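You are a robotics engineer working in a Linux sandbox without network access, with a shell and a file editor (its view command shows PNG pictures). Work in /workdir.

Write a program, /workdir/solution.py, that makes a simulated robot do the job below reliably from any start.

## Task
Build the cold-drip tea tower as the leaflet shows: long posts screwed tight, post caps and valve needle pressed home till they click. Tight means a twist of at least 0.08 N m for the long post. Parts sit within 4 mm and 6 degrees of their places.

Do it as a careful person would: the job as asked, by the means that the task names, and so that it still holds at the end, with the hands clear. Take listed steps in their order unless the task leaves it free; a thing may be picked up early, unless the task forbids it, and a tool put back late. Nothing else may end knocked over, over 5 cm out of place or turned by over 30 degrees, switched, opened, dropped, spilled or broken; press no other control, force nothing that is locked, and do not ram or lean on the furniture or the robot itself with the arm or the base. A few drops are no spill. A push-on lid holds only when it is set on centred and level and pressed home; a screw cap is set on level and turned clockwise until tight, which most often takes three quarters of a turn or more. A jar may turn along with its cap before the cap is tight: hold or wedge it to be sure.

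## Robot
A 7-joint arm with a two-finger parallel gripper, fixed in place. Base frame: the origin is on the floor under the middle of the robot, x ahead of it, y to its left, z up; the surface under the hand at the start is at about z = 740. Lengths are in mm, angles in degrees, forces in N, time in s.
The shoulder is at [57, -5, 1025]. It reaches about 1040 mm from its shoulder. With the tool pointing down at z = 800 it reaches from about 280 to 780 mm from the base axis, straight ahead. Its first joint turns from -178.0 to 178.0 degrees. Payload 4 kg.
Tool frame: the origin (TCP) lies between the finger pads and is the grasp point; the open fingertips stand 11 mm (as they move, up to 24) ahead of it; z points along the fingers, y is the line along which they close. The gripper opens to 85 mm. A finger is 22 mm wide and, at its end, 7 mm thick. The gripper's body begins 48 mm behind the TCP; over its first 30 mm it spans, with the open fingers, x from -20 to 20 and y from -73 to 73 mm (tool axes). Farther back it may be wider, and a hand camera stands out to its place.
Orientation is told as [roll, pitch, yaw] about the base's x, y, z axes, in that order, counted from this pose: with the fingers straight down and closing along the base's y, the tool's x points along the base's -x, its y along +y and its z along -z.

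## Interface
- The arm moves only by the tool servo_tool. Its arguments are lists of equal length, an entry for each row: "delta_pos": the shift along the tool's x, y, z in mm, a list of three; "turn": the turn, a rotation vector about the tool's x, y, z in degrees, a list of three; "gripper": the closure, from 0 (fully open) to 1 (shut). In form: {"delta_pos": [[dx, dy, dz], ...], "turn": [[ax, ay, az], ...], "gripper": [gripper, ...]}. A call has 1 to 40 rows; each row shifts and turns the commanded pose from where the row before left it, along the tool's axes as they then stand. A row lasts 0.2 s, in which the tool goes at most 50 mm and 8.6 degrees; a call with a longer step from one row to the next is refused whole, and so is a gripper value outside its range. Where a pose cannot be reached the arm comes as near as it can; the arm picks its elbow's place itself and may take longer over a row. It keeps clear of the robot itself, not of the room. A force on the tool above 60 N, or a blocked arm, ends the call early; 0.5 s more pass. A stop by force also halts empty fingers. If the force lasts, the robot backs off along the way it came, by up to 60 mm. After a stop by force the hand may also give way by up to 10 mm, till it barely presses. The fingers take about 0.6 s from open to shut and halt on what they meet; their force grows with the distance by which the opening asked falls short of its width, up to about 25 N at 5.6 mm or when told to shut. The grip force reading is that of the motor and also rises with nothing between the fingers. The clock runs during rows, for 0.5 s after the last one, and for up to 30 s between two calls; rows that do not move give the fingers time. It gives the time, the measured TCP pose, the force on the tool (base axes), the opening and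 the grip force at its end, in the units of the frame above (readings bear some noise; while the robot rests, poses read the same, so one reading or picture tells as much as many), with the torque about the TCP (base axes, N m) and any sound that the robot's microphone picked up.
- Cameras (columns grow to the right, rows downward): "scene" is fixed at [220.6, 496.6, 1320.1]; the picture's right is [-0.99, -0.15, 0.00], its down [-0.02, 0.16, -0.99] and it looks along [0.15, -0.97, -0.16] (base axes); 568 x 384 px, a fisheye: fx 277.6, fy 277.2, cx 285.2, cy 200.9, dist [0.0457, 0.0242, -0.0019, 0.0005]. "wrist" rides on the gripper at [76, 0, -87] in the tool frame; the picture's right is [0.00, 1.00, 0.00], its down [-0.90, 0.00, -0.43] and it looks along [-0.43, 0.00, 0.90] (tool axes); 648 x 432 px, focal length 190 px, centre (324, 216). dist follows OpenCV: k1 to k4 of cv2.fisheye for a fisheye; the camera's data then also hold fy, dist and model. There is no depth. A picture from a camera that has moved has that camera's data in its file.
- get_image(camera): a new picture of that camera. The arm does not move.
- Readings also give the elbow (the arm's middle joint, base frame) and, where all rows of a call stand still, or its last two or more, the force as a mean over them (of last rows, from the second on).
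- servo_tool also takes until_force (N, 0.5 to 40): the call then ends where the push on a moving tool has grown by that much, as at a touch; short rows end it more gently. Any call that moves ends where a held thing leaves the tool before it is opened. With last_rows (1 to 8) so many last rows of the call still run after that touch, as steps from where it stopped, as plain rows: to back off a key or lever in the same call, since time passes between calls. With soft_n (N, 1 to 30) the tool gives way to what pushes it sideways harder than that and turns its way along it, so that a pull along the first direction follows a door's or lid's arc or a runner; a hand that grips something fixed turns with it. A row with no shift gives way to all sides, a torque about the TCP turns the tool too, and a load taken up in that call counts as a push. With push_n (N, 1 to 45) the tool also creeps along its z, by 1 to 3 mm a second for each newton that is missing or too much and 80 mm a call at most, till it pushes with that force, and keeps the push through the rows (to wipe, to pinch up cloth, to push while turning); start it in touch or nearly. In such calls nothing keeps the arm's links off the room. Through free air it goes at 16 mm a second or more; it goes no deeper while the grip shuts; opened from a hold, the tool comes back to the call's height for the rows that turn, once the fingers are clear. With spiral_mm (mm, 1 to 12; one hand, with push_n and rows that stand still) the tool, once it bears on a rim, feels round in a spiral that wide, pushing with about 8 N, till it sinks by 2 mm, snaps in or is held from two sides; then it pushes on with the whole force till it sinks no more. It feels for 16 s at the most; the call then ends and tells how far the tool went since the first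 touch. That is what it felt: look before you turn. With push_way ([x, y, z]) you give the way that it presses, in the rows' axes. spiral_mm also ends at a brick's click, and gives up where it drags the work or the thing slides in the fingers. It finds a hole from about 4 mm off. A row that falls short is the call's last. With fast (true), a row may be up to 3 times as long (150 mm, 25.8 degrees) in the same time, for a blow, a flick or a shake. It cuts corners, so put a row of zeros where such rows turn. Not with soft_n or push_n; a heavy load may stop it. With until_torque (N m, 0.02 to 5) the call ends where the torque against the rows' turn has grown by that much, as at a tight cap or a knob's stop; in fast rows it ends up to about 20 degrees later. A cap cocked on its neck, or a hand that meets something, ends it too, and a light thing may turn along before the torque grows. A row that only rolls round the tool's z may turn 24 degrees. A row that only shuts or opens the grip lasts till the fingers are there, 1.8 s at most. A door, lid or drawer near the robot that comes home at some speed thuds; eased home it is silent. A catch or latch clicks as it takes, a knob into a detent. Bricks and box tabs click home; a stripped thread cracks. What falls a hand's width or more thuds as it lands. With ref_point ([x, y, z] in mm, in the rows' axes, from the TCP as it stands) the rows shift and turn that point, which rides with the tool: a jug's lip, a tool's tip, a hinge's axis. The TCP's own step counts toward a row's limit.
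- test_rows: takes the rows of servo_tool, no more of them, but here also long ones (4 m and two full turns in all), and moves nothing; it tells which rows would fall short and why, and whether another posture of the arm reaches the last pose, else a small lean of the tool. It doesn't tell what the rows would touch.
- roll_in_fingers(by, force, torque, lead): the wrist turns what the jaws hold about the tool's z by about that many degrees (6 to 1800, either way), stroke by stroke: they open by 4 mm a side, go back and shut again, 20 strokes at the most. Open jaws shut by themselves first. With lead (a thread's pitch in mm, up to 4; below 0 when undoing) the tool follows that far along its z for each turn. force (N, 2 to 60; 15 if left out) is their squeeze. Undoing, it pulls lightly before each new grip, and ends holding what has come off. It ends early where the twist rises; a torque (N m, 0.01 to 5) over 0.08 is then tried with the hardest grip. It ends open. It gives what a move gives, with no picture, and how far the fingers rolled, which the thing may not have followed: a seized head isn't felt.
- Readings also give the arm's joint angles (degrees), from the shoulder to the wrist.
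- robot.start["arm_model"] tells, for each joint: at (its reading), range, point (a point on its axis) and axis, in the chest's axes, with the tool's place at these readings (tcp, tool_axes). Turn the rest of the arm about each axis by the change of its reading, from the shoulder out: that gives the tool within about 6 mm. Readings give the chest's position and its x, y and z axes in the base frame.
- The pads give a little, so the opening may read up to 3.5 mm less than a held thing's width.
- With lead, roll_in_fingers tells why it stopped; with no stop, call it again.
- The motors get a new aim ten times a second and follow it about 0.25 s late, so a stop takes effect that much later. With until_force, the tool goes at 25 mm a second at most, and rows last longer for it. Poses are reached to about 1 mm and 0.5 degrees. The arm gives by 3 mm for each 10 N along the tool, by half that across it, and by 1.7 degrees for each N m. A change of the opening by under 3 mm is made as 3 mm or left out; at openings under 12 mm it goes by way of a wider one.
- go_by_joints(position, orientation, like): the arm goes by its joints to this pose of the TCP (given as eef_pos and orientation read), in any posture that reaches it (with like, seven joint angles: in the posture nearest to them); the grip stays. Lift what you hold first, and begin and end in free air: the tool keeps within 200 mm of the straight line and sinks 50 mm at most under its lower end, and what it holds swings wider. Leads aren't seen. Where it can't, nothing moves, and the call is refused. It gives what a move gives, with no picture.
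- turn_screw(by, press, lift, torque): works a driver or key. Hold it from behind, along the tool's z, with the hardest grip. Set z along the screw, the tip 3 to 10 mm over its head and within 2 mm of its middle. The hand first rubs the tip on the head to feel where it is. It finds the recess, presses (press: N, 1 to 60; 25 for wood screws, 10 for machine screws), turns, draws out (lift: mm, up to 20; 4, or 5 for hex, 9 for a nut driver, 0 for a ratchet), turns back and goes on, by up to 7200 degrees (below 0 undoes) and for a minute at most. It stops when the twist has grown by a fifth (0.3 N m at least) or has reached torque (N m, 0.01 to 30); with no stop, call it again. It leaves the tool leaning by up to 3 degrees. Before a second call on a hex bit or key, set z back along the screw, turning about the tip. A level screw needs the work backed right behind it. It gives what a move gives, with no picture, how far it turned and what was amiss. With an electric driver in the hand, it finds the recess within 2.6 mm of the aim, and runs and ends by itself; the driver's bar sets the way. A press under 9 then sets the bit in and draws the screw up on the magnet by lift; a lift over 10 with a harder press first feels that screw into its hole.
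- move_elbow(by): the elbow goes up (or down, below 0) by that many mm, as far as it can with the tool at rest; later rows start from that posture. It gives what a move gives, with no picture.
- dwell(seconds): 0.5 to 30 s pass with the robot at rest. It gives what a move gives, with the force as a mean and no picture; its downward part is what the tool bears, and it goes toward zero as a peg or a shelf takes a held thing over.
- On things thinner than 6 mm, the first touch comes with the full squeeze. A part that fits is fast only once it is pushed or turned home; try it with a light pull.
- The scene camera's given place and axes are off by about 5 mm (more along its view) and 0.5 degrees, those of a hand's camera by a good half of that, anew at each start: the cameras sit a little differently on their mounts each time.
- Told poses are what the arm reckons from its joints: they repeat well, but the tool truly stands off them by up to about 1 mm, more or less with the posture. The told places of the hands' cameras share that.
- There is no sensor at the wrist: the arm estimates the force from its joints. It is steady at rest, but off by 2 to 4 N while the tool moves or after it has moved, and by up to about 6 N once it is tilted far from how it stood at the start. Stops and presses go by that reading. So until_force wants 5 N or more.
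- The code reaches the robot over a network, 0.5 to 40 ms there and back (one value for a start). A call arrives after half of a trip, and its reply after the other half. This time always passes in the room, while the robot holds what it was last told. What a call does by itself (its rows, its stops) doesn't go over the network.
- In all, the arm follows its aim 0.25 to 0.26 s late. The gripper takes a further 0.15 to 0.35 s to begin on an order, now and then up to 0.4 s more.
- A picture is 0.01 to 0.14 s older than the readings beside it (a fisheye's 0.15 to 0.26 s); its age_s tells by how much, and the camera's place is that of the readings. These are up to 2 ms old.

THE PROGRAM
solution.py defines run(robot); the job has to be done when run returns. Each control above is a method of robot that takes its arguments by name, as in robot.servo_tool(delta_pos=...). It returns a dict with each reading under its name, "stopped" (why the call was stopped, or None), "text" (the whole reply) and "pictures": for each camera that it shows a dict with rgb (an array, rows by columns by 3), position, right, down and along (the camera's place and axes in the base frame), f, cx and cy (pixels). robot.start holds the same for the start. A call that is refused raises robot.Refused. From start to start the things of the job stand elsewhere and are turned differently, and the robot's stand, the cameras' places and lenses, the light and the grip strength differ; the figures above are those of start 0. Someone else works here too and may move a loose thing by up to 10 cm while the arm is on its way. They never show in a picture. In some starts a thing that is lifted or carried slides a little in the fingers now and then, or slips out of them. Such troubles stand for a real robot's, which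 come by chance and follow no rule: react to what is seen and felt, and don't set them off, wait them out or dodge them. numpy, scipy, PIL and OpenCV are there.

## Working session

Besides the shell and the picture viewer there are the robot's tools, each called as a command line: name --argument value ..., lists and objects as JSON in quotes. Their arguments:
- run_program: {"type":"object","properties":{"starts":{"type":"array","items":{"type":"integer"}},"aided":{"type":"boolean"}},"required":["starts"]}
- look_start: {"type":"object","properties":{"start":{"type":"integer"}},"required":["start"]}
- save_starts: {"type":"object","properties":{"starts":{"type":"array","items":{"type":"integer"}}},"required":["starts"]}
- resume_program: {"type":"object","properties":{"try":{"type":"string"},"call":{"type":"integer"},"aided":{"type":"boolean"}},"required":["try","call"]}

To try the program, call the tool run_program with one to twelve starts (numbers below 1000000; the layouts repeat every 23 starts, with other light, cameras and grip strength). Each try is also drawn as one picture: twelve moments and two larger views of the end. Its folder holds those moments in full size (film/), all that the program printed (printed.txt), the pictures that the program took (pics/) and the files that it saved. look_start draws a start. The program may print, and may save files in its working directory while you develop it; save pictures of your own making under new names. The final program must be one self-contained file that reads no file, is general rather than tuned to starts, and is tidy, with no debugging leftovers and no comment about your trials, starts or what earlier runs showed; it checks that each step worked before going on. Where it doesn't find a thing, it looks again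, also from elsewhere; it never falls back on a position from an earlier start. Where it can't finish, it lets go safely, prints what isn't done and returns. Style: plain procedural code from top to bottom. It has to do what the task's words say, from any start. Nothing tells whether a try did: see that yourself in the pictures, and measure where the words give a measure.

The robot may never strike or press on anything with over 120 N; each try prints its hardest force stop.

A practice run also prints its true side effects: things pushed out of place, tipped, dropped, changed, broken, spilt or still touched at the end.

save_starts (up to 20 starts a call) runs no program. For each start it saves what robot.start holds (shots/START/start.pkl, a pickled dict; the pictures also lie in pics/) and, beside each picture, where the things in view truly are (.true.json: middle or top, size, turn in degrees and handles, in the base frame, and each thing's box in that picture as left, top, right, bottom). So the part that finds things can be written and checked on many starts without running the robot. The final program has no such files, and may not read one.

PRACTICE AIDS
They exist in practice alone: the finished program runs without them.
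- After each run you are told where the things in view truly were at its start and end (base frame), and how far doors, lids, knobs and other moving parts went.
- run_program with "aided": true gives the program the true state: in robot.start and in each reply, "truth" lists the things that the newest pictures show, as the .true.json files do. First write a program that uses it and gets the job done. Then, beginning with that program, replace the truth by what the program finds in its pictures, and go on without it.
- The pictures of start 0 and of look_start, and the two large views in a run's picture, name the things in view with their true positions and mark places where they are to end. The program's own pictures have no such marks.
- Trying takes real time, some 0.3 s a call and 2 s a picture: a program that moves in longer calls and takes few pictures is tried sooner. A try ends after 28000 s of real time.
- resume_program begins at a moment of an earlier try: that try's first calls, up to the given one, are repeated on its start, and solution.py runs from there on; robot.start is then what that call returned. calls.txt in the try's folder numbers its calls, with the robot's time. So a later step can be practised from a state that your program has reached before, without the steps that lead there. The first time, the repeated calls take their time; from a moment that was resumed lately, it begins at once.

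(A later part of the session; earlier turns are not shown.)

```bash
cd /workdir && cat src/c_move.py
```

```text
# ---------------------------------------------------------------- room for the arm

SHOULDER = np.array([60.0, 0.0, 1024.8])
UPPER_ARM, FOREARM, HAND = 420.8, 314.3, 309.5
DOWN = np.diag([1.0, -1.0, -1.0])
CORNERS = np.array([(x, y, z) for x in (-1, 1) for y in (-1, 1) for z in (-1, 1)])
MOUNT = pose_of([76.35, 0, -86.0], np.array([[0, 1, 0], [-0.9026, 0, -0.4305], [-0.4305, 0, 0.9026]]).T)


class Trouble(Exception):
    """A step did not go as planned."""


def bearing(point):
    return np.degrees(np.arctan2(point[1], point[0] - SHOULDER[0]))


def facing(point, turn=0.0, tilt=0.0):
    """The tool's axes over a point: turn 0 has the camera on the far side, tilt leans the fingers toward it."""
    return turn_by([0, 0, bearing(point) + turn]) @ DOWN @ turn_by([0, tilt, 0])


def arm_terms(tool):
    """A tool pose as bearing, radius, height, turn of the wrist and lean; these blend into smooth paths."""
    point = tool[:3, 3]
    rotation = turn_by([0, 0, -bearing(point)]) @ tool[:3, :3] @ DOWN
    lean = unit(np.cross(UP, rotation[:, 2])) * np.degrees(np.arccos(np.clip(rotation[2, 2], -1, 1)))
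    turn = yaw_of(turn_by(-lean) @ rotation)
    return np.r_[bearing(point), np.linalg.norm((point - SHOULDER)[:2]), point[2], turn, lean[:2]]


def tools_from(terms):
    terms = np.atleast_2d(terms)
    about = turn_by(terms[:, :1] * UP)
    tools = np.tile(np.eye(4), (len(terms), 1, 1))
    tools[:, :3, :3] = about @ turn_by(np.c_[terms[:, 4:], 0 * terms[:, 0]]) @ turn_by(terms[:, 3:4] * UP) @ DOWN
    tools[:, :3, 3] = about[:, :, 0] * terms[:, 1:2] + [SHOULDER[0], 0, 0] + terms[:, 2:3] * UP
    return tools


def arm_for(tools):
    """Elbow and wrist for each tool pose, and how much reach is to spare there."""
    wrist = tools[:, :3, 3] - HAND * tools[:, :3, 2]
    far = np.linalg.norm(wrist - SHOULDER, axis=1, keepdims=True)
    line = (wrist - SHOULDER) / far
    along = (UPPER_ARM ** 2 - FOREARM ** 2 + far ** 2) / (2 * far)
    elbow = SHOULDER + along * line + np.sqrt(np.maximum(UPPER_ARM ** 2 - along ** 2, 0)) * unit(UP - line * line[:, 2:])
    bend = np.degrees(np.arccos(np.clip((unit(wrist - elbow) * tools[:, :3, 2]).sum(1), -1, 1)))
    return elbow, wrist, np.min([far[:, 0] - 255, 724 - far[:, 0], 3 * (112 - bend)], axis=0)


def box_points(low, high, gap):
    grid = np.stack(np.meshgrid(*[np.linspace(a, b, int((b - a) / gap) + 2) for a, b in zip(low, high)]), -1).reshape(-1, 3)
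    return grid[(np.isclose(grid, low) | np.isclose(grid, high)).any(1)]


@cache
def shape_points(name, gap=8.0):
    points = []
    for piece in SHAPES[name]:
        for z in np.linspace(piece.z0, piece.z1, int((piece.z1 - piece.z0) / gap) + 2 if piece.r0 else 0):
            radius = np.interp(z, [piece.z0, piece.z1], [piece.r0, piece.r1])
            angle = np.linspace(0, 2 * np.pi, int(2 * np.pi * radius / gap) + 6, endpoint=False)
            points.append(np.c_[piece.at + radius * np.c_[np.cos(angle), np.sin(angle)], z + 0 * angle])
    return np.concatenate(points)


@cache
def hand_points(opening, gap=9.0):
    """Points all over the hand and its camera, in the tool's frame."""
    boxes = list(gripper_boxes(opening)) + [((57, -17, -120), (102, 17, -79)), ((30, -9, -128), (70, 9, -97)),
                                            ((-61, -19, -122), (-28, 19, -79)), ((30, -47, -172), (85, 47, -140))]
    return np.concatenate([box_points(low, high, gap if high[2] > -85 else 1.6 * gap) for low, high in boxes])


def distance_to_shape(shape, points):
    x, y, z = np.moveaxis(points, -1, 0)
    nearest = np.full(z.shape, np.inf)
    for piece in shape:
        if piece.r0:
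            radius = np.hypot(x - piece.at[0], y - piece.at[1])
            side = radius - np.interp(z, [piece.z0, piece.z1], [piece.r0, piece.r1])
            side = np.maximum(side, piece.bore - radius) if piece.bore else side
            height = np.maximum(piece.z0 - z, z - piece.z1)
            nearest = np.minimum(nearest, np.hypot(np.maximum(side, 0), np.maximum(height, 0)) + np.minimum(np.maximum(side, height), 0))
    return nearest


def distance_to(thing, points):
    local = (points - thing.pose[:3, 3]) @ thing.pose[:3, :3]
    if thing.name not in SHAPES:
        beyond = abs(local) - thing.half_size
        return np.linalg.norm(np.maximum(beyond, 0), axis=-1) + np.minimum(beyond.max(-1), 0)
    return distance_to_shape(SHAPES[thing.name], local)


def bounds_of(thing):
    points = carried(thing.pose, shape_points(thing.name) if thing.name in SHAPES else CORNERS * thing.half_size)
    return points.min(0), points.max(0)


def room(tools, points, obstacles, enough=30.0):
    """The free room round the arm, and round the points that ride on the tool, at each of the tool's poses."""
    elbow, wrist, _ = arm_for(tools)
    ends = np.stack([np.tile(SHOULDER, (len(tools), 1)), elbow, wrist, tools[:, :3, 3] - 170 * tools[:, :3, 2]], 1)
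    along = np.linspace(0, 1, 12)[:, None]
    clouds = [((1 - along) * ends[:, k, None] + along * ends[:, k + 1, None], thickness) for k, thickness in enumerate((65, 60, 47))]
    clouds.append((points @ tools[:, :3, :3].transpose(0, 2, 1) + tools[:, None, :3, 3], 0))
    bounds = np.array([bounds_of(thing) for thing in obstacles]).reshape(-1, 2, 3)
    free = np.full(len(tools), enough)
    for cloud, thickness in clouds:
        axes = np.ascontiguousarray(cloud.reshape(-1, 3).T)
        lows, highs = bounds[:, 0] - enough - thickness, bounds[:, 1] + enough + thickness
        for k in np.flatnonzero(((lows < axes.max(1)) & (highs > axes.min(1))).all(1)):
            near = np.flatnonzero(((axes > lows[k, :, None]) & (axes < highs[k, :, None])).all(0))
            np.minimum.at(free, near // cloud.shape[1], distance_to(obstacles[k], axes[:, near].T) - thickness)
    return free


def missing():
    counts = {name: count - sum(thing.name == name for thing in state.things) for name, count in KIT.items()}
    return {name: count for name, count in counts.items() if count > 0}


def safe_height():
    """The height over which the hand clears all loose parts, also a missing one that stands on something."""
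    return TABLE + max([112] + [height_of(name) + 35 for name in missing()])


def obstacles_but(*spared):
    return [thing for thing in state.things + state.fixtures
            if thing is not state.held and not any(thing is other for other in spared)]


def blend(first, last, step=25.0):
    """Tool poses on the way between two sets of arm terms, about a step apart."""
    change = abs(last - first)
    length = max(np.linalg.norm([np.radians(change[0]) * max(first[1], last[1]), *change[1:3]]),
                 5.6 * (abs(last[0] + last[3] - first[0] - first[3]) + np.linalg.norm(change[4:])))
    return tools_from(np.linspace(first, last, int(length / step) + 2)[1:])


def raised(terms, height):
    """The terms at another height, drawn in or pushed out as far as the reach asks."""
    options = np.tile(terms, (61, 1))
    options[:, 1] += np.r_[0, np.outer(np.arange(5, 155, 5), [-1, 1]).ravel()]
    options[:, 2] = height
    return options[np.argmax(arm_for(tools_from(options))[2] > 0)]


def riding_points():
    """Points all over the hand and its load, in the tool's frame."""
    points = hand_points(state.opening, 14.0)
    return np.r_[points, carried(state.in_hand, shape_points(state.held.name, 12.0))] if state.held else points


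def plan_route(start, goal):
    """Up, across and down, no higher than it takes to keep the hand and its load well clear."""
    points, obstacles = riding_points(), obstacles_but()
    ends = room(tools_from([start, goal]), points, obstacles)

    def clear(first, last, wanted):
        tools = blend(first, last)
        return arm_for(tools)[2].min() > -8 and room(tools, points, obstacles).min() >= wanted

    for wanted in (25, 12, 4):
        stops = []
        for terms, free in zip((start, goal), ends):
            stops.append([terms] if free >= wanted else [])
            last = terms
            for height in np.arange(terms[2] + 30, 1280, 30):
                higher = raised(terms, height)
                if not clear(last, higher, min(wanted, free - 1.5)):
                    break
                last = higher
                stops[-1].append(higher)
        stops = [[terms for terms in side if carried(tools_from(terms)[0], points)[:, 2].min() > safe_height() - 4] for side in stops]
        pairs = [(a, b) for a in stops[0] for b in stops[1] if abs(a[2] - b[2]) <= 15 or a is stops[0][0] or b is stops[1][0]]
        for first, last in sorted(pairs, key=lambda pair: pair[0][2] + pair[1][2]):
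            if clear(first, last, wanted):
                return [start, first, last, goal]
    raise Trouble('there is no clear way for the arm')


# ---------------------------------------------------------------- moving

def take(reply):
    state.reply = reply
    rotation = Rotation.from_euler('xyz', reply['orientation'], degrees=True).as_matrix() @ np.diag([-1.0, 1.0, -1.0])
    state.tool = pose_of(reply['eef_pos'], rotation)
    state.opening = reply['gripper_width']
    state.clicks += any('heard' in line and 'snap' in line for line in reply['text'].splitlines())
    heard(reply)  # dev
    return reply


def held_pose():
    return state.tool @ state.in_hand


def let_go_of():
    part = state.held
    part.pose, state.held = held_pose(), None
    return part


def forget(thing):
    """Marks a thing as missing; the search for it will begin where it was last."""
    state.things = [other for other in state.things if other is not thing]
    state.last_seen = thing.pose


def follow(tools, settle=0, **guard):
    """Takes the tool through the poses, one row each. Tells whether it got to the end without a stop."""
    tools = np.array([state.tool, *tools] + [tools[-1]] * settle)
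    steps = np.linalg.inv(tools[:-1]) @ tools[1:]
    for first in range(0, len(steps), 40):
        rows = steps[first:first + 40]
        reply = take(state.robot.servo_tool(delta_pos=rows[:, :3, 3].tolist(), turn=turn_of(rows[:, :3, :3]).tolist(),
                                            gripper=[state.closure] * len(rows), **guard))
        if state.held and ('left the tool' in (reply['stopped'] or '') or state.opening < GRIPS[state.held.name][1] - 6):
            part = let_go_of()
            forget(part)
            raise Trouble(f'the {part.name} slipped out of the fingers')
        if reply['stopped']:
            return False
    return True


def line_to(goal, step):
    shift, turn = goal[:3, 3] - state.tool[:3, 3], turn_of(goal[:3, :3] @ state.tool[:3, :3].T)
    count = int(max(np.linalg.norm(shift) / step, np.linalg.norm(turn) / min(8, step))) + 1
    return [pose_of(state.tool[:3, 3] + part * shift, turn_by(part * turn) @ state.tool[:3, :3])
            for part in np.linspace(0, 1, count + 1)[1:]]


def go_through(tools):
    """Moves through free air. A leaning tool makes the elbow swing aside, so it is then put up again now and then."""
    rows = 7 if min(lean_of(tool) for tool in tools) < 150 else len(tools)
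    for first in range(0, len(tools), rows):
        if not follow(tools[first:first + rows], settle=1):
            raise Trouble('the arm was stopped: ' + state.reply['stopped'])
        sunk = min(arm_for(state.tool[None])[0][0, 2] - 40, 1300) - state.reply['elbow'][2]
        if sunk > 50:
            take(state.robot.move_elbow(by=sunk))
            note('  elbow', sunk, arm_for(state.tool[None])[0][0] - state.reply['elbow'], state.reply['joint angles'])
    if np.linalg.norm((state.tool - tools[-1])[:3, 3]) > 20:
        raise Trouble('the arm fell short of its goal')


def move(goal, step=20.0):
    go_through(line_to(goal, step))


def move_by(shift, step=20.0):
    move(shifted(state.tool, shift), step)


def feel_by(shift, force=6.0, step=1.5):
    """Moves slowly till the tool meets something. Tells whether it did."""
    return not follow(line_to(shifted(state.tool, shift), step), until_force=force)


def travel(goal, opening=None):
    """Goes to the goal by a clear way, and there opens the fingers if asked."""
    start = arm_terms(state.tool)
    last_joint = state.reply['joint angles'][6]
    start[3] = last_joint + wrapped(start[3] - last_joint)
    stops = plan_route(start, arm_terms(goal))
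    tools = [tool for first, last in zip(stops, stops[1:]) if first is not last
             for tool in blend(first, last, 30.0 if state.held else 44.0)]
    go_through(tools)
    if opening:
        set_opening(opening)


def set_opening(opening):
    state.closure = float(np.clip(1 - opening / 85, 0, 1))
    follow([state.tool])


def look():
    """A picture from the wrist; the camera's place also tells the tool's more finely than the readings do."""
    view = view_of(state.robot.get_image(camera='wrist')['pictures']['wrist'], None, state.opening)
    view.tool = state.tool = view.told @ np.linalg.inv(MOUNT)
    return view


def box(name, pose, half_size):
    return SimpleNamespace(name=name, pose=pose, half_size=np.array(half_size, float))


def begin(robot):
    state.robot, state.mount, state.closure = robot, np.zeros(7), 0.0
    state.things, state.held, state.clicks = [], None, 0
    state.fixtures = [box('table', pose_of([600, 0, TABLE - 50]), [2000, 2000, 50])]
    take(robot.start)
```

```bash
cd /workdir && cat src/d_find.py
```

```text
# ---------------------------------------------------------------- finding things

KIT = {'base': 1, 'ring': 2, 'long post': 3, 'short post': 3, 'needle': 1, 'carafe': 1, 'leaf glass': 1,
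       'water glass': 1, 'funnel': 1, 'spreader': 1, 'lid': 1, 'filter': 1, 'ice grid': 1, 'cap': 3}
MATERIAL = {'base': 'wood', 'ring': 'wood', 'lid': 'wood', 'long post': 'brass', 'short post': 'brass',
            'needle': 'copper', 'carafe': 'glass', 'leaf glass': 'glass', 'water glass': 'glass',
            'funnel': 'grey', 'filter': 'grey', 'ice grid': 'grey', 'spreader': 'green', 'cap': 'black'}
# The tilts at which a part can rest on the table.
RESTS = {'ring': (0,), 'long post': (0, 90), 'short post': (0, 90), 'needle': (90,), 'cap': (0, 90, 125, 180),
         'carafe': (0, 90, 106.6, 180), 'leaf glass': (0, 83.7, 180), 'water glass': (0, 90, 180), 'funnel': (0, 180),
         'spreader': (0, 180), 'lid': (0, 180), 'filter': (0, 104), 'ice grid': (0, 106)}
CELL = 3.0


def hues(image):
    """Red and blue against green, and brightness, all as logarithms."""
    logs = np.log(cv2.GaussianBlur(image, (0, 0), 0.7) + 4)
    return np.stack([logs[..., 0] - logs[..., 1], logs[..., 2] - logs[..., 1], logs.mean(-1)], -1)


def plane(xs, ys, z):
    return np.stack([*np.meshgrid(xs, ys, indexing='ij'), np.full((len(xs), len(ys)), z)], -1)


def table_hue(view):
    points = plane(np.arange(350, 850, 8), np.arange(-450, 450, 8), TABLE).reshape(-1, 3)
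    found = sample(hues(view.image), project(view, points[in_sight(view, points)])[None])[0]
    alike = np.linalg.norm((found[::20, None] - found[None]) * [1, 1, 0.1], axis=2) < 0.03
    return np.median(found[alike[alike.sum(1).argmax()]], 0)


def material_in(view, material):
    """For each pixel, how much it looks like the material, from 0 to 1."""
    if material not in view.masks:
        red, blue, light = np.moveaxis(hues(view.image) - state.table_hue, 2, 0)

        def over(value, width=0.03):
            return np.clip(0.5 + value / width, 0, 1)

        view.masks.update(
            table=over(0.04 - np.hypot(red, 0.8 * blue), 0.015) * over(light + 0.8, 0.2),
            wood=over(red - 0.06) * over(blue + 1.1 * red + 0.06) * over(-0.1 - light, 0.2),
            pale=over(red - 0.05) * over(-blue - 0.1) * over(blue + 0.6) * over(light + 0.7, 0.2) * over(-blue - red),
            brass=over(-blue - 0.55, 0.2) * over(red - 0.03) * over(-0.42 * blue - red + 0.05, 0.1),
            copper=over(red - 0.36, 0.1) * over(red + 0.5 * blue, 0.1),
            glass=over(-red - 0.035, 0.02) * over(red + 0.22) * over(blue + 0.01) * over(0.2 - blue) * over(light + 0.85, 0.2),
            grey=over(blue - 0.06) * over(0.01 - red) * over(light + 1.1, 0.2),
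            green=over(-red - 0.22, 0.1) * over(0.05 - blue),
            black=over(-0.6 - light, 0.3) * over(0.1 - red) * over(blue + 0.08))
        around = cv2.medianBlur(np.clip(160 + 80 * light, 0, 255).astype(np.uint8), 61) / 80 - 2
        mirrored = over(around - light - 0.14, 0.1) * over(0.12 - red, 0.06) * over(red + 0.12) * over(light + 1.5, 0.2)
        view.masks['steel'] = np.maximum(view.masks['grey'], mirrored).astype(np.float32)
    return view.masks[material]


def material_of(name, fallen):
    """Upright steel looks grey; on its side it mirrors the table and only stands out as darker."""
    return 'steel' if fallen and name in ('filter', 'ice grid') else MATERIAL[name]


def open_pixels(view):
    """The pixels that the gripper does not cover."""
    if 'open' not in view.masks:
        height, width = view.image.shape[:2]
        rays = (plane(np.arange(0, height, 4), np.arange(0, width, 4), 0)[..., 1::-1] + 1.5 - view.centre) / view.f
        far = carried(view.camera, 400 * np.dstack([rays, np.ones(rays.shape[:2])]))
        free = ~behind_gripper(view, far.reshape(-1, 3)).reshape(rays.shape[:2])
        free = cv2.erode(free.astype(np.float32), np.ones((3, 3)), borderValue=1)
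        view.masks['open'] = cv2.resize(free, (width, height), interpolation=cv2.INTER_NEAREST)
    return view.masks['open']


def shown(view, points):
    return sample(open_pixels(view), project(view, points)) * (in_camera(view, points)[..., 2] > 20)


def material_at(views, material, points, doubt=0.05):
    """The share of the views that show the material at each point; near views count more."""
    total = weights = np.zeros(points.shape[:-1])
    for view in views:
        weight = shown(view, points) / (1 + (np.linalg.norm(points[..., :2] - view.camera[:2, 3], axis=-1) / 330) ** 4)
        total, weights = total + weight * sample(material_in(view, material), project(view, points)), weights + weight
    return total / (weights + doubt)


def bare_table(views, points):
    """Where the table shows on a grid of points; specks and prints of its colour do not count."""
    bare = cv2.morphologyEx((material_at(views, 'table', points) > 0.25).astype(np.uint8), cv2.MORPH_OPEN, np.ones((3, 3)))
    _, labels, sizes, _ = cv2.connectedComponentsWithStats(bare, connectivity=4)
    return (bare > 0) & (sizes[labels, cv2.CC_STAT_AREA] > 0.15 * bare.sum())


def table_edges(views):
    """The part of the table that the views show: nearest x, farthest x, rightmost y."""
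    xs, ys = np.arange(100, 1250, 6.0), np.arange(-1000, 600, 6.0)
    bare = cv2.morphologyEx(bare_table(views, plane(xs, ys, TABLE)).astype(np.uint8), cv2.MORPH_OPEN, np.ones((5, 5)))
    rows, columns = xs[bare.sum(1) > 15], ys[bare.sum(0) > 15]
    if not len(rows) or not len(columns):
        raise Trouble('the table is not in sight')
    return rows[0], rows[-1], columns[0]


def disc(radius):
    offsets = span(radius + CELL, CELL)
    return np.clip((radius - np.hypot(*np.meshgrid(offsets, offsets))) / CELL + 0.5, 0, 1).astype(np.float32)


def mean_over(image, kernel):
    return cv2.filter2D(image.astype(np.float32), -1, kernel / kernel.sum(), borderType=cv2.BORDER_CONSTANT)


def peaks(scores, xs, ys, apart, count, least):
    found, scores = [], scores.copy()
    while len(found) < count and scores.max() > least:
        row, column = np.unravel_index(scores.argmax(), scores.shape)
        found.append((xs[row], ys[column]))
        scores[np.hypot(xs[:, None] - xs[row], ys - ys[column]) < apart] = 0
    return found


def height_of(name):
    return max(piece.z1 for piece in SHAPES[name])


def radius_of(name):
    return max(piece.r0 for piece in SHAPES[name])


def middle_of(name, pose):
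    return carried(pose, [0, 0, height_of(name) / 2])


def sections(name):
    """A few heights at which a standing part shows well, with its radius there."""
    heights = {'base': [15], 'ring': [9], 'filter': [2], 'ice grid': [2], 'cap': [9], 'long post': [50, 90, 125],
               'short post': [35, 60], 'needle': [45, 75, 105]}.get(name, [22, 45, 65] if name in GLASSES else [12])
    return [(z, next(piece.r0 for piece in SHAPES[name] if piece.z0 <= z <= piece.z1)) for z in heights]


def resting(name, x, y, tilt, heading):
    """A part on the table with its middle over x, y and its top tilted toward the heading."""
    pose = standing(0, 0, 0, heading) @ pose_of(rotation=turn_by([0, tilt, 0]))
    lowest = carried(pose, shape_points(name, 2.0))[:, 2].min()
    return shifted(pose, [*(np.array([x, y]) - middle_of(name, pose)[:2]), TABLE - lowest])


def nearest_views(views, point, count):
    useful = [view for view in views if in_sight(view, point[None], border=12)[0]]
    return sorted(useful, key=lambda view: np.linalg.norm(view.camera[:3, 3] - point))[:count]


def body_points(name):
    """Points that show the part's material from any side."""
    points = []
    for z, radius in sections(name):
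        angle = np.linspace(0, 2 * np.pi, 12, endpoint=False)
        points.append(np.c_[0.68 * radius * np.cos(angle), 0.68 * radius * np.sin(angle), z + 0 * angle])
    return np.concatenate(points)


def silhouette(view, name, pose):
    mask = np.zeros(view.image.shape[:2], np.uint8)
    angle = np.linspace(0, 2 * np.pi, 24, endpoint=False)
    circle = np.c_[np.cos(angle), np.sin(angle)]
    for piece in SHAPES[name]:
        rims = carried(pose, np.r_[np.c_[piece.at + piece.r0 * circle, piece.z0 + 0 * angle],
                                   np.c_[piece.at + piece.r1 * circle, piece.z1 + 0 * angle]])
        if in_camera(view, rims)[:, 2].min() > 10:
            cv2.fillConvexPoly(mask, cv2.convexHull(np.round(16 * project(view, rims)).astype(np.int32)), 1, shift=4)
    return mask


def colour_match(views, name, pose, covers=()):
    """How much of the part's silhouette shows its material, and how much of a band round it does."""
    sums = np.zeros((2, 2))
    for view in views:
        free = open_pixels(view) > 0
        for cover in covers:
            if behind_shape(carried(pose, body_points(name)), view.camera[:3, 3], SHAPES[cover[0]], cover[1], 0).any():
                free &= silhouette(view, *cover) == 0
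        body = silhouette(view, name, pose)
        core, near, far = (cv2.erode(body, np.ones((3, 3))), *(cv2.dilate(body, np.ones((k, k))) for k in (3, 9)))
        for row, region in enumerate((core > 0, far > near)):
            values = material_in(view, material_of(name, lean_of(pose) > 20))[region & free]
            sums[row] += values.sum(), len(values)
    return sums[:, 0] / (sums[:, 1] + 10)


def likeness(views, name, pose, share, covers=()):
    """How like the part the pictures look at the pose, from 0 to 1; share tells of its outline."""
    inside, outside = colour_match(views, name, pose, covers)
    return min(1.0, share * (1.5 if material_of(name, lean_of(pose) > 20) in ('glass', 'steel') else 1)) * min(1.0, inside / (0.9 if name in GLASSES else 0.6)) * (1 - 0.8 * outside)


def turned_to_marks(views, name, pose, covers=()):
    """Turns the base or a ring about its axis till its three studs or holes lie on those in the pictures."""
    tries = [pose @ standing(0, 0, 0, yaw) for yaw in range(-60, 60, 12)]
    return max((search(views, name + ' marks', pose, {5: span(6, 0.5)}, pose, covers) for pose in tries), key=lambda pair: pair[1])[0]


def settle(views, name, pose, reach, covers=()):
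    """Fits a part that rests about at the pose. Gives the pose and how like the part it looks, from 0 to 1."""
    frame = pose_of(middle_of(name, pose))
    pose, _ = search(views, name, pose, {0: span(reach, 1.5), 1: span(reach, 1.5)}, frame, covers)
    on_side = 10 < lean_of(pose) < 170
    pose, share = fit(views, name, pose, np.array([3, 3, 0, 0, 0, 3 if on_side else 0]), frame, covers, (2, 1.5, 1))
    if name in ('base', 'ring'):
        pose = turned_to_marks(views, name, pose, covers)
        pose, share = fit(views, name, pose, np.array([2, 2, 0, 0, 0, 2]), covers=covers, windows=(1.5, 1))
    return pose, likeness(views, name, pose, share, covers)


def candidates(views, name, xs, ys, free, layers):
    """Poses in which the part may stand or lie, with how like the part each looks."""
    def layer(z):
        if (MATERIAL[name], z) not in layers:
            layers[MATERIAL[name], z] = material_at(views, MATERIAL[name], plane(xs, ys, z))
        return layers[MATERIAL[name], z]

    foot = RACK_FLOOR if name in RACKED else TABLE
    scores = np.mean([1.6 * mean_over(layer(foot + z), disc(radius)) - mean_over(layer(foot + z), disc(1.25 * radius + 6))
                      for z, radius in sections(name)], 0)
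    if name in RACKED:
        scores *= mean_over(material_at(views, 'pale', plane(xs, ys, RACK_TOP)), disc(24)) > 0.25
    count = {'brass': 10, 'grey': 5, 'glass': 5, 'black': 8}.get(MATERIAL[name], KIT[name] + 2)
    found = []
    for x, y in peaks(scores * free, xs, ys, max(0.9 * radius_of(name), 15), count, 0.2):
        pose = standing(x, y, foot)
        found.append(settle(nearest_views(views, middle_of(name, pose), 4), name, pose, 9))
    if name in ('leaf glass', 'water glass'):
        for x, y in peaks(mean_over(layer(TABLE + 28), disc(30)) * free, xs, ys, 28, 7, 0.55):
            near = nearest_views(views, np.array([x, y, TABLE + 28]), 4)
            tries = [search(near, name, resting(name, x, y, RESTS[name][1], yaw), {0: span(15, 3), 1: span(15, 3)}) for yaw in range(0, 360, 12)]
            tries.sort(key=lambda pair: -pair[1] * colour_match(near, name, pair[0])[0] ** 2)
            for pose, _ in tries[:3]:
                pose, _ = search(near, name, pose, {0: span(3, 1.5), 1: span(3, 1.5), 5: span(8, 2)}, pose_of(middle_of(name, pose)))
                found.append(settle(near, name, pose, 0))
    return [SimpleNamespace(name=name, pose=pose, likeness=alike, built=False) for pose, alike in found]


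def overlap(one, other):
    return min(distance_to(a, carried(b.pose, np.r_[body_points(b.name), [[0, 0, height_of(b.name) / 2]]])).min()
               for a, b in ((one, other), (other, one))) < 1


def find_parts(views, wanted, area, known=(), least=0.47, hints=None):
    """The best-looking set of parts in the area (x from, x to, y from, y to); wanted gives the count for each name.

    With a list of hints, which are poses worth a try, the parts may also have fallen.
    """
    xs, ys = np.arange(*area[:2], CELL), np.arange(*area[2:], CELL)
    points = plane(xs, ys, TABLE + 30)
    free = np.min([np.minimum(distance_to(thing, points), distance_to(thing, points + [0, 0, 130]) + 8)
                   for thing in state.fixtures if thing.name in ('wall', 'leaflet')], 0) > 8
    layers, chosen = {}, []
    options = [option for name in wanted for option in candidates(views, name, xs, ys, free, layers)]
    if hints is not None:
        options += [option for name in wanted for option in fallen_options(views, name, area, hints)]
    state.options = options  # dev
    for option in sorted(options, key=lambda option: -option.likeness):
        if (option.likeness > least and sum(part.name == option.name for part in chosen) < wanted[option.name]
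                and not any(overlap(option, part) for part in [*chosen, *known])):
            chosen.append(option)
    return chosen


def find_leaflets(views, near, far, right):
    """The leaflets' stands, as slabs that lean back from where the bare table ends."""
    xs, ys = np.arange(near + 300, far, CELL), np.arange(right, 900, CELL)
    points = plane(xs, ys, TABLE + 4)
    taken = ~bare_table(views, points)
    for thing in state.things:
        taken &= distance_to(thing, points) > 12
    taken = cv2.morphologyEx(taken.astype(np.uint8), cv2.MORPH_OPEN, np.ones((33, 33)), borderValue=0)
    slabs = []
    for first in range(0, len(ys), 15):
        rows = np.flatnonzero(taken[:, first:first + 15].any(1))
        if len(rows):
            pose = pose_of([xs[rows[0]], ys[first] + 21, TABLE], turn_by([0, 30, 0])) @ pose_of([60, 0, 155])
            slabs.append(box('leaflet', pose, [60, 23, 160]))
    return slabs


def find_other_things(views, area):
    """Whatever else covers the table, as boxes: the pale wooden rack and holder are low, the rest may be higher."""
    xs, ys = np.arange(*area[:2], CELL), np.arange(*area[2:], CELL)
    points = plane(xs, ys, TABLE + 10)
    pale = material_at(views, 'pale', points) > 0.4
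    taken = ~bare_table(views, points) & (np.max([shown(view, points) for view in views], 0) > 0.5)
    for thing in state.things + state.fixtures[1:]:
        if thing.name not in RACKED:
            taken &= np.min([distance_to(thing, points + [0, 0, z]) for z in (0, 45, 200)], 0) > np.where(pale, 0, 14)
    count, labels = cv2.connectedComponents(cv2.morphologyEx(taken.astype(np.uint8), cv2.MORPH_OPEN, disc(13).round().astype(np.uint8)))
    boxes = []
    for label in range(1, count):
        middle, size, yaw = cv2.minAreaRect(points[labels == label][:, :2].astype(np.float32))
        if max(size) > 80:
            height = 30 if pale[labels == label].mean() > 0.5 else 80
            boxes.append(box('other', standing(*middle, TABLE + height / 2, yaw), [size[0] / 2, size[1] / 2, height / 2]))
    return boxes
```

```bash
cd /workdir && cat src/d_more.py src/e_look.py
```

```text
# ---------------------------------------------------------------- finding a part that has fallen

def solid_points(name, grown, count):
    """Points spread over the part's surface after it is grown or shrunk, relative to its middle."""
    solid = [segment(piece.z0, piece.z1, piece.r0, piece.r1, piece.bore * (name == 'ring')) for piece in SHAPES[name]]
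    reach = np.array([radius_of(name), radius_of(name), height_of(name) / 2]) + 8
    points = np.random.default_rng(0).uniform(-reach, reach, (60000, 3))
    distance = distance_to_shape(solid, points + [0, 0, height_of(name) / 2])
    return points[np.argsort(abs(distance - grown))[:count]]


def stray_material(views, name, area):
    """How much each cell of the space over the area shows the part's material where no known part accounts for it.

    Gives the place of the first cell and the cells' values.
    """
    tops = [bounds_of(part)[1][2] + 40 for part in state.things if part.built and area[3] - area[2] < 600]
    heights = np.arange(TABLE - 6, max([TABLE + max(height_of(name) + 30, 90)] + tops), CELL)
    unexplained = []
    for view in views:
        free = open_pixels(view).copy()
        for thing in state.things:
            if MATERIAL[thing.name] == MATERIAL[name] or MATERIAL[name] == 'grey' and thing.name not in RACKED:
                free[cv2.dilate(silhouette(view, thing.name, thing.pose), np.ones((4, 4))) > 0] = 0
        material_in(view, 'table')
        unexplained.append(SimpleNamespace(**{**vars(view), 'masks': {**view.masks, 'open': free}}))
    xs, ys = np.arange(*area[:2], CELL), np.arange(*area[2:], CELL)
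    values = np.stack([material_at(unexplained, material_of(name, True), plane(xs, ys, z), 0.5) * (z > TABLE) for z in heights], -1)
    return np.array([xs[0], ys[0], heights[0]]), np.pad(values[1:-1, 1:-1, 1:-1], 1)


def climb(scores_of, pose, middle, reach, turn):
    """Improves a pose by ever smaller random moves about the part's middle. Gives it with its score."""
    random = np.random.default_rng(0)
    for shrink in 0.72 ** np.arange(7):
        steps = np.r_[np.zeros((1, 6)), random.normal(size=(120, 6)) * shrink * [reach, reach, reach, turn, turn, 0]]
        moves = moves_in(pose @ pose_of(middle), steps)
        scores = scores_of(pose, moves)
        pose = moves[scores.argmax()] @ pose
    return pose, float(scores.max())


def rough_poses(views, name, area, count):
    """The poses, at any tilt, in which the part best fills the stray material."""
    corner, values = stray_material(views, name, area)
    middle = height_of(name) / 2 * UP
    inner, outer = solid_points(name, -2.0, 70) + middle, solid_points(name, 5.0, 70) + middle
    probes, weights = np.r_[inner, outer], np.r_[np.ones(70), np.full(70, -0.8)] / 70

    def filling(pose, moves):
        poses = moves @ pose
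        cells = np.round((probes @ poses[:, :3, :3].transpose(0, 2, 1) + poses[:, None, :3, 3] - corner) / CELL).astype(int)
        return values[tuple(np.moveaxis(np.clip(cells, 0, np.array(values.shape) - 1), -1, 0))] @ weights

    spots = corner + CELL * np.argwhere(values > 0.5)
    for thing in state.fixtures[1:]:
        spots = spots[distance_to(thing, spots) > (0 if thing.name == 'leaflet' else -40)]
    if not len(spots):
        return []
    random = np.random.default_rng(0)
    poses = np.tile(np.eye(4), (40000, 1, 1))
    poses[:, :3, :3] = Rotation.from_quat(random.normal(size=(len(poses), 4))).as_matrix()
    poses[:, :3, 3] = random.choice(spots, len(poses)) - (poses[:, :3, :3] @ random.choice(inner, len(poses))[..., None])[..., 0]
    turn = np.degrees(5 / max(radius_of(name), height_of(name) / 2))
    found = [climb(filling, pose, middle, 4, turn) for pose in distinct(name, poses[np.argsort(-filling(np.eye(4), poses))[:1500]], 30)]
    found.sort(key=lambda pair: -pair[1])
    state.rough = found  # dev
    best = distinct(name, [pose for pose, score in found if score > max(0.1, 0.5 * found[0][1])], count)
    flipped = [pose @ pose_of(2 * middle, turn_by([180, 0, 0])) for pose in best]
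    if name == 'ring':
        return [pose for pose in best + flipped if lean_of(pose) < 90]
    slides = pose_of() + np.outer(span(30, 2), np.eye(16)[11]).reshape(-1, 4, 4)
    return best + [(pose @ slides)[filling(np.eye(4), pose @ slides).argmax()] if radius_of(name) < 10 else pose for pose in flipped]


def distinct(name, poses, count):
    """The first poses that differ clearly from each other."""
    kept = []
    for pose in poses:
        if len(kept) < count and not any(abs(pose[:3, 2] @ other[:3, 2]) > 0.96 and np.linalg.norm(middle_of(name, pose) - middle_of(name, other)) < 12
                                         for other in kept):
            kept.append(pose)
    return kept


def heading_of(pose):
    return np.degrees(np.arctan2(pose[1, 2], pose[0, 2]))


def footing(name, pose):
    """How likely it is, from 0 to 1, that a part stays at a pose that is no rest on the table."""
    points = carried(pose, shape_points(name, 4.0))
    over_table = points[:, 2].min() - TABLE
    gap = min(max(distance_to(thing, points).min(), -np.inf if thing.name in KIT else 0) for thing in obstacles_but(state.fixtures[0]))
    return np.interp(gap, [-10, -4, 3, 10], [0.5, 0.93, 0.93, 0.72]) * np.interp(over_table, [-10, -2], [0.3, 1])


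def fit_freely(views, name, pose):
    """Fits a part at any tilt; if it then rests on the table, it is set there exactly. Gives its pose and likeness."""
    frame, covers = pose @ pose_of(height_of(name) / 2 * UP), covers_near(middle_of(name, pose), 200)
    if name == 'ring':
        pose = turned_to_marks(views, name, fit(views, name, pose, [5, 5, 5, 10, 10, 0], frame, covers, (4, 4, 3, 2))[0], covers)
    pose, share = fit(views, name, pose, [3, 3, 3, 5, 5, 2 * (name == 'ring')], frame, covers, (3, 2, 1.5, 1, 1))
    options = [(pose, likeness(views, name, pose, share, covers) * footing(name, pose))]
    x, y, z = middle_of(name, pose)
    for tilt in RESTS[name]:
        flat = resting(name, x, y, tilt, heading_of(pose))
        if abs(tilt - lean_of(pose)) < 15 and abs(middle_of(name, flat)[2] - z) < 8:
            options.append(settle(views, name, flat, 1.5, covers))
    pose, alike = max(options, key=lambda pair: pair[1])
    if name in RACKED:  # the outline of a rod says little of where it ends
        ends = carried(pose, np.outer([6, height_of(name) - 10], UP))
        alike *= 0.5 + min(0.5, material_at(views, MATERIAL[name], ends[None]).min())
    return pose, alike


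def fallen_options(views, name, area, hints):
    """Poses in which a fallen part may rest, on the table or on other things, with how like the part each looks."""
    middle, size = height_of(name) / 2 * UP, max(radius_of(name), height_of(name) / 2)
    starts = [(pose, 1.0) for pose in hints]
    for pose in rough_poses(views, name, area, 6):
        near, covers = nearest_views(views, middle_of(name, pose), 4), covers_near(middle_of(name, pose), 200)
        starts.append(climb(lambda at, moves: outline_scores(near, name, at, moves, covers), pose, middle, 2, np.degrees(3 / size)))
        for tilt in RESTS[name]:
            if abs(tilt - lean_of(pose)) < 35 or size < 15 or size == radius_of(name):
                flat = resting(name, *middle_of(name, pose)[:2], tilt, heading_of(pose))
                ranges = {0: span(7.5, 2.5), 1: span(7.5, 2.5), 2: [0, 8, 15, 24, 30],
                          5: np.degrees(span(5 * (0 < tilt < 180), 2.5) / size)}
                starts.append(search(near, name, flat, ranges, pose_of(middle_of(name, flat)), covers))
    fits = [fit_freely(nearest_views(views, middle_of(name, pose), 4), name, pose) for pose, _ in sorted(starts, key=lambda pair: -pair[1])[:20]]
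    return [SimpleNamespace(name=name, pose=pose, likeness=alike, built=False) for pose, alike in fits]


# ---------------------------------------------------------------- looking round

def look_over(point, turn=0.0, tilt=0.0):
    """Takes a picture with the tool at the point, or as near to it as the arm has room."""
    wish = arm_terms(pose_of(point, facing(point, turn, tilt)))
    changes = np.array([(side, out, up, 0, 0, lean) for side in (0, 8, -8, 16) for out in (0, -50, 50, -100, 100, -180)
                        for up in (0, 50, 100, 160, 230) for lean in (0, -15, -30)])
    changes = changes[np.argsort(np.linalg.norm(changes * [9, 1, 0.7, 0, 0, 3], axis=1))]
    tools, points = tools_from(wish + changes), riding_points()
    for tool in tools[arm_for(tools)[2] > 0]:
        if room(tool[None], points, obstacles_but())[0] >= 26 and carried(tool, points)[:, 2].min() > safe_height() - 2:
            travel(tool)
            return look()
    raise Trouble('there is no room to look from')


def look_down(x, y, tilt=0.0, z=960.0):
    return look_over([x, y, z], -bearing([x, y]), tilt)


def sweep():
    """Pictures of the whole table, in three rows."""
    right = state.area[2] + 185
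    rows = ((390, 0, np.linspace(right, 280, 4)), (490, 14, np.linspace(500, right + 40, 5)), (650, 22, np.linspace(right + 20, 260, 4)))
    return [look_down(x, y, tilt) for x, tilt, ys in rows for y in ys]


def mark_edges(views):
    """Takes the table's far and right edges for walls, since the room's walls may stand right behind them."""
    near, far, right = table_edges(views)
    state.area = (near, far, right, 700)
    state.fixtures[1:] = [box('wall', pose_of([600, right - 505, 1000]), [2000, 500, 1000]),
                          box('wall', pose_of([far + 505, 0, 1000]), [500, 2000, 1000])]


def area_round(point, reach):
    near, far, right, left = state.area
    return max(near, point[0] - reach), min(far, point[0] + reach), max(right, point[1] - reach), min(left, point[1] + reach)


def look_round(point, out=45.0, over=120.0):
    """Pictures of a place from four sides."""
    height = max(point[2] + over, safe_height() + 18)
    turns = np.array([-135, -45, 45, 135]) * (1 if arm_terms(state.tool)[3] < 0 else -1)
    return [look_over([*(point + out * facing(point, turn)[:, 0])[:2], height], turn) for turn in turns]


def find_missing(views, area, hints=()):
    """Looks for the parts that have no known place; whatever might be one gets a closer look from all sides."""
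    guesses = find_parts(views, {name: count + 2 for name, count in missing().items()}, area, state.things, 0.13, hints)
    for guess in guesses:
        if guess.name in missing():
            middle = middle_of(guess.name, guess.pose)
            views = look_round(middle)
            record(guess, views)  # dev
            state.things += find_parts(views, missing(), area_round(middle, 110), state.things, 0.42, [guess.pose])


def find_everywhere():
    """Goes over the table, and once more from other places, till no part is missing."""
    near, far, right, _ = state.area
    if missing():
        find_missing(sweep(), state.area)
    for x in (near + 150, near + 400):
        for y in np.linspace(right + 150, 450, 4):
            if missing():
                find_missing(look_round(np.array([x, y, TABLE]), 70, 200), area_round([x, y], 230))
    if missing():
        raise Trouble('not found: ' + ', '.join(missing()))


def survey():
    """Finds the table's edges, the camera's true mount, all parts and whatever else is in the way."""
    views = [look_down(390, -200, 14), look_down(560, -200, 22)]
    state.table_hue = table_hue(views[0])
    mark_edges(views)
    views += sweep()
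    mark_edges(views)
    wooden = find_parts(views, {'base': 1, 'ring': 2}, state.area, least=0.15)
    if not wooden:
        raise Trouble('not found: base, ring')
    calibrate(views, [(part.name, part.pose) for part in wooden], 0.01)
    state.things = find_parts(views, {'base': 1, 'ring': 2}, state.area)
    state.fixtures += find_leaflets(views, *state.area[:3])
    state.things += find_parts(views, missing(), state.area, state.things)
    state.fixtures += find_other_things(views, state.area)
    if missing():
        find_missing(views, state.area)
        find_everywhere()
    base = next(thing for thing in state.things if thing.name == 'base')
    close = look_round(base.pose[:3, 3], 0)
    note('mount', state.mount)
    (base.pose,), miss = calibrate(close + nearest_views(views, base.pose[:3, 3], 4), [('base', base.pose)], 3.0)
    note('mount', state.mount, miss, 'area', state.area, 'base', P6(base.pose))
    base.built = True
    for view in views:
        correct_camera(view)
    for thing in state.things:
        if not thing.built:
            thing.pose, _ = settle(nearest_views(views, middle_of(thing.name, thing.pose), 4), thing.name, thing.pose, 6)


def covers_near(point, reach=260.0):
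    """The parts round a point that one cannot see through."""
    covers = [(thing.name, thing.pose) for thing in state.things if thing is not state.held
              and thing.name not in GLASSES and np.linalg.norm((thing.pose[:3, 3] - point)[:2]) < reach]
    return covers + ([(state.held.name, state.tool @ state.in_hand)] if state.held else [])


def covers_of(thing):
    return [cover for cover in covers_near(thing.pose[:3, 3], 200) if cover[1] is not thing.pose]


def find_again(seat):
    """Looks for the parts that are no longer where they were: first round that place, then everywhere."""
    count = len(state.things)  # dev
    below = np.array([*state.last_seen[:2, 3], TABLE])
    find_missing(look_round(below, 70, 200), area_round(below, 260), [state.last_seen, seat])
    find_everywhere()
    note('found again', [(thing.name, middle_of(thing.name, thing.pose).round(), round(lean_of(thing.pose)), round(heading_of(thing.pose)), round(float(thing.likeness), 2)) for thing in state.things[count:]])


def gone_from(view, point):
    """The loose parts round a point that the picture should show and does not."""
    gone = []
    for thing in state.things:
        if not thing.built and thing is not state.held and np.linalg.norm((thing.pose[:3, 3] - point)[:2]) < 200:
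            covers = covers_of(thing)
            if in_sight(view, carried(thing.pose, body_points(thing.name)), covers, 15).mean() > 0.8:
                alike = settle([view], thing.name, thing.pose, 3, covers)[1]
                if alike < 0.45: note('  faint', thing.name, alike)  # dev
                if alike < 0.25:
                    gone.append(thing)
    return gone
```

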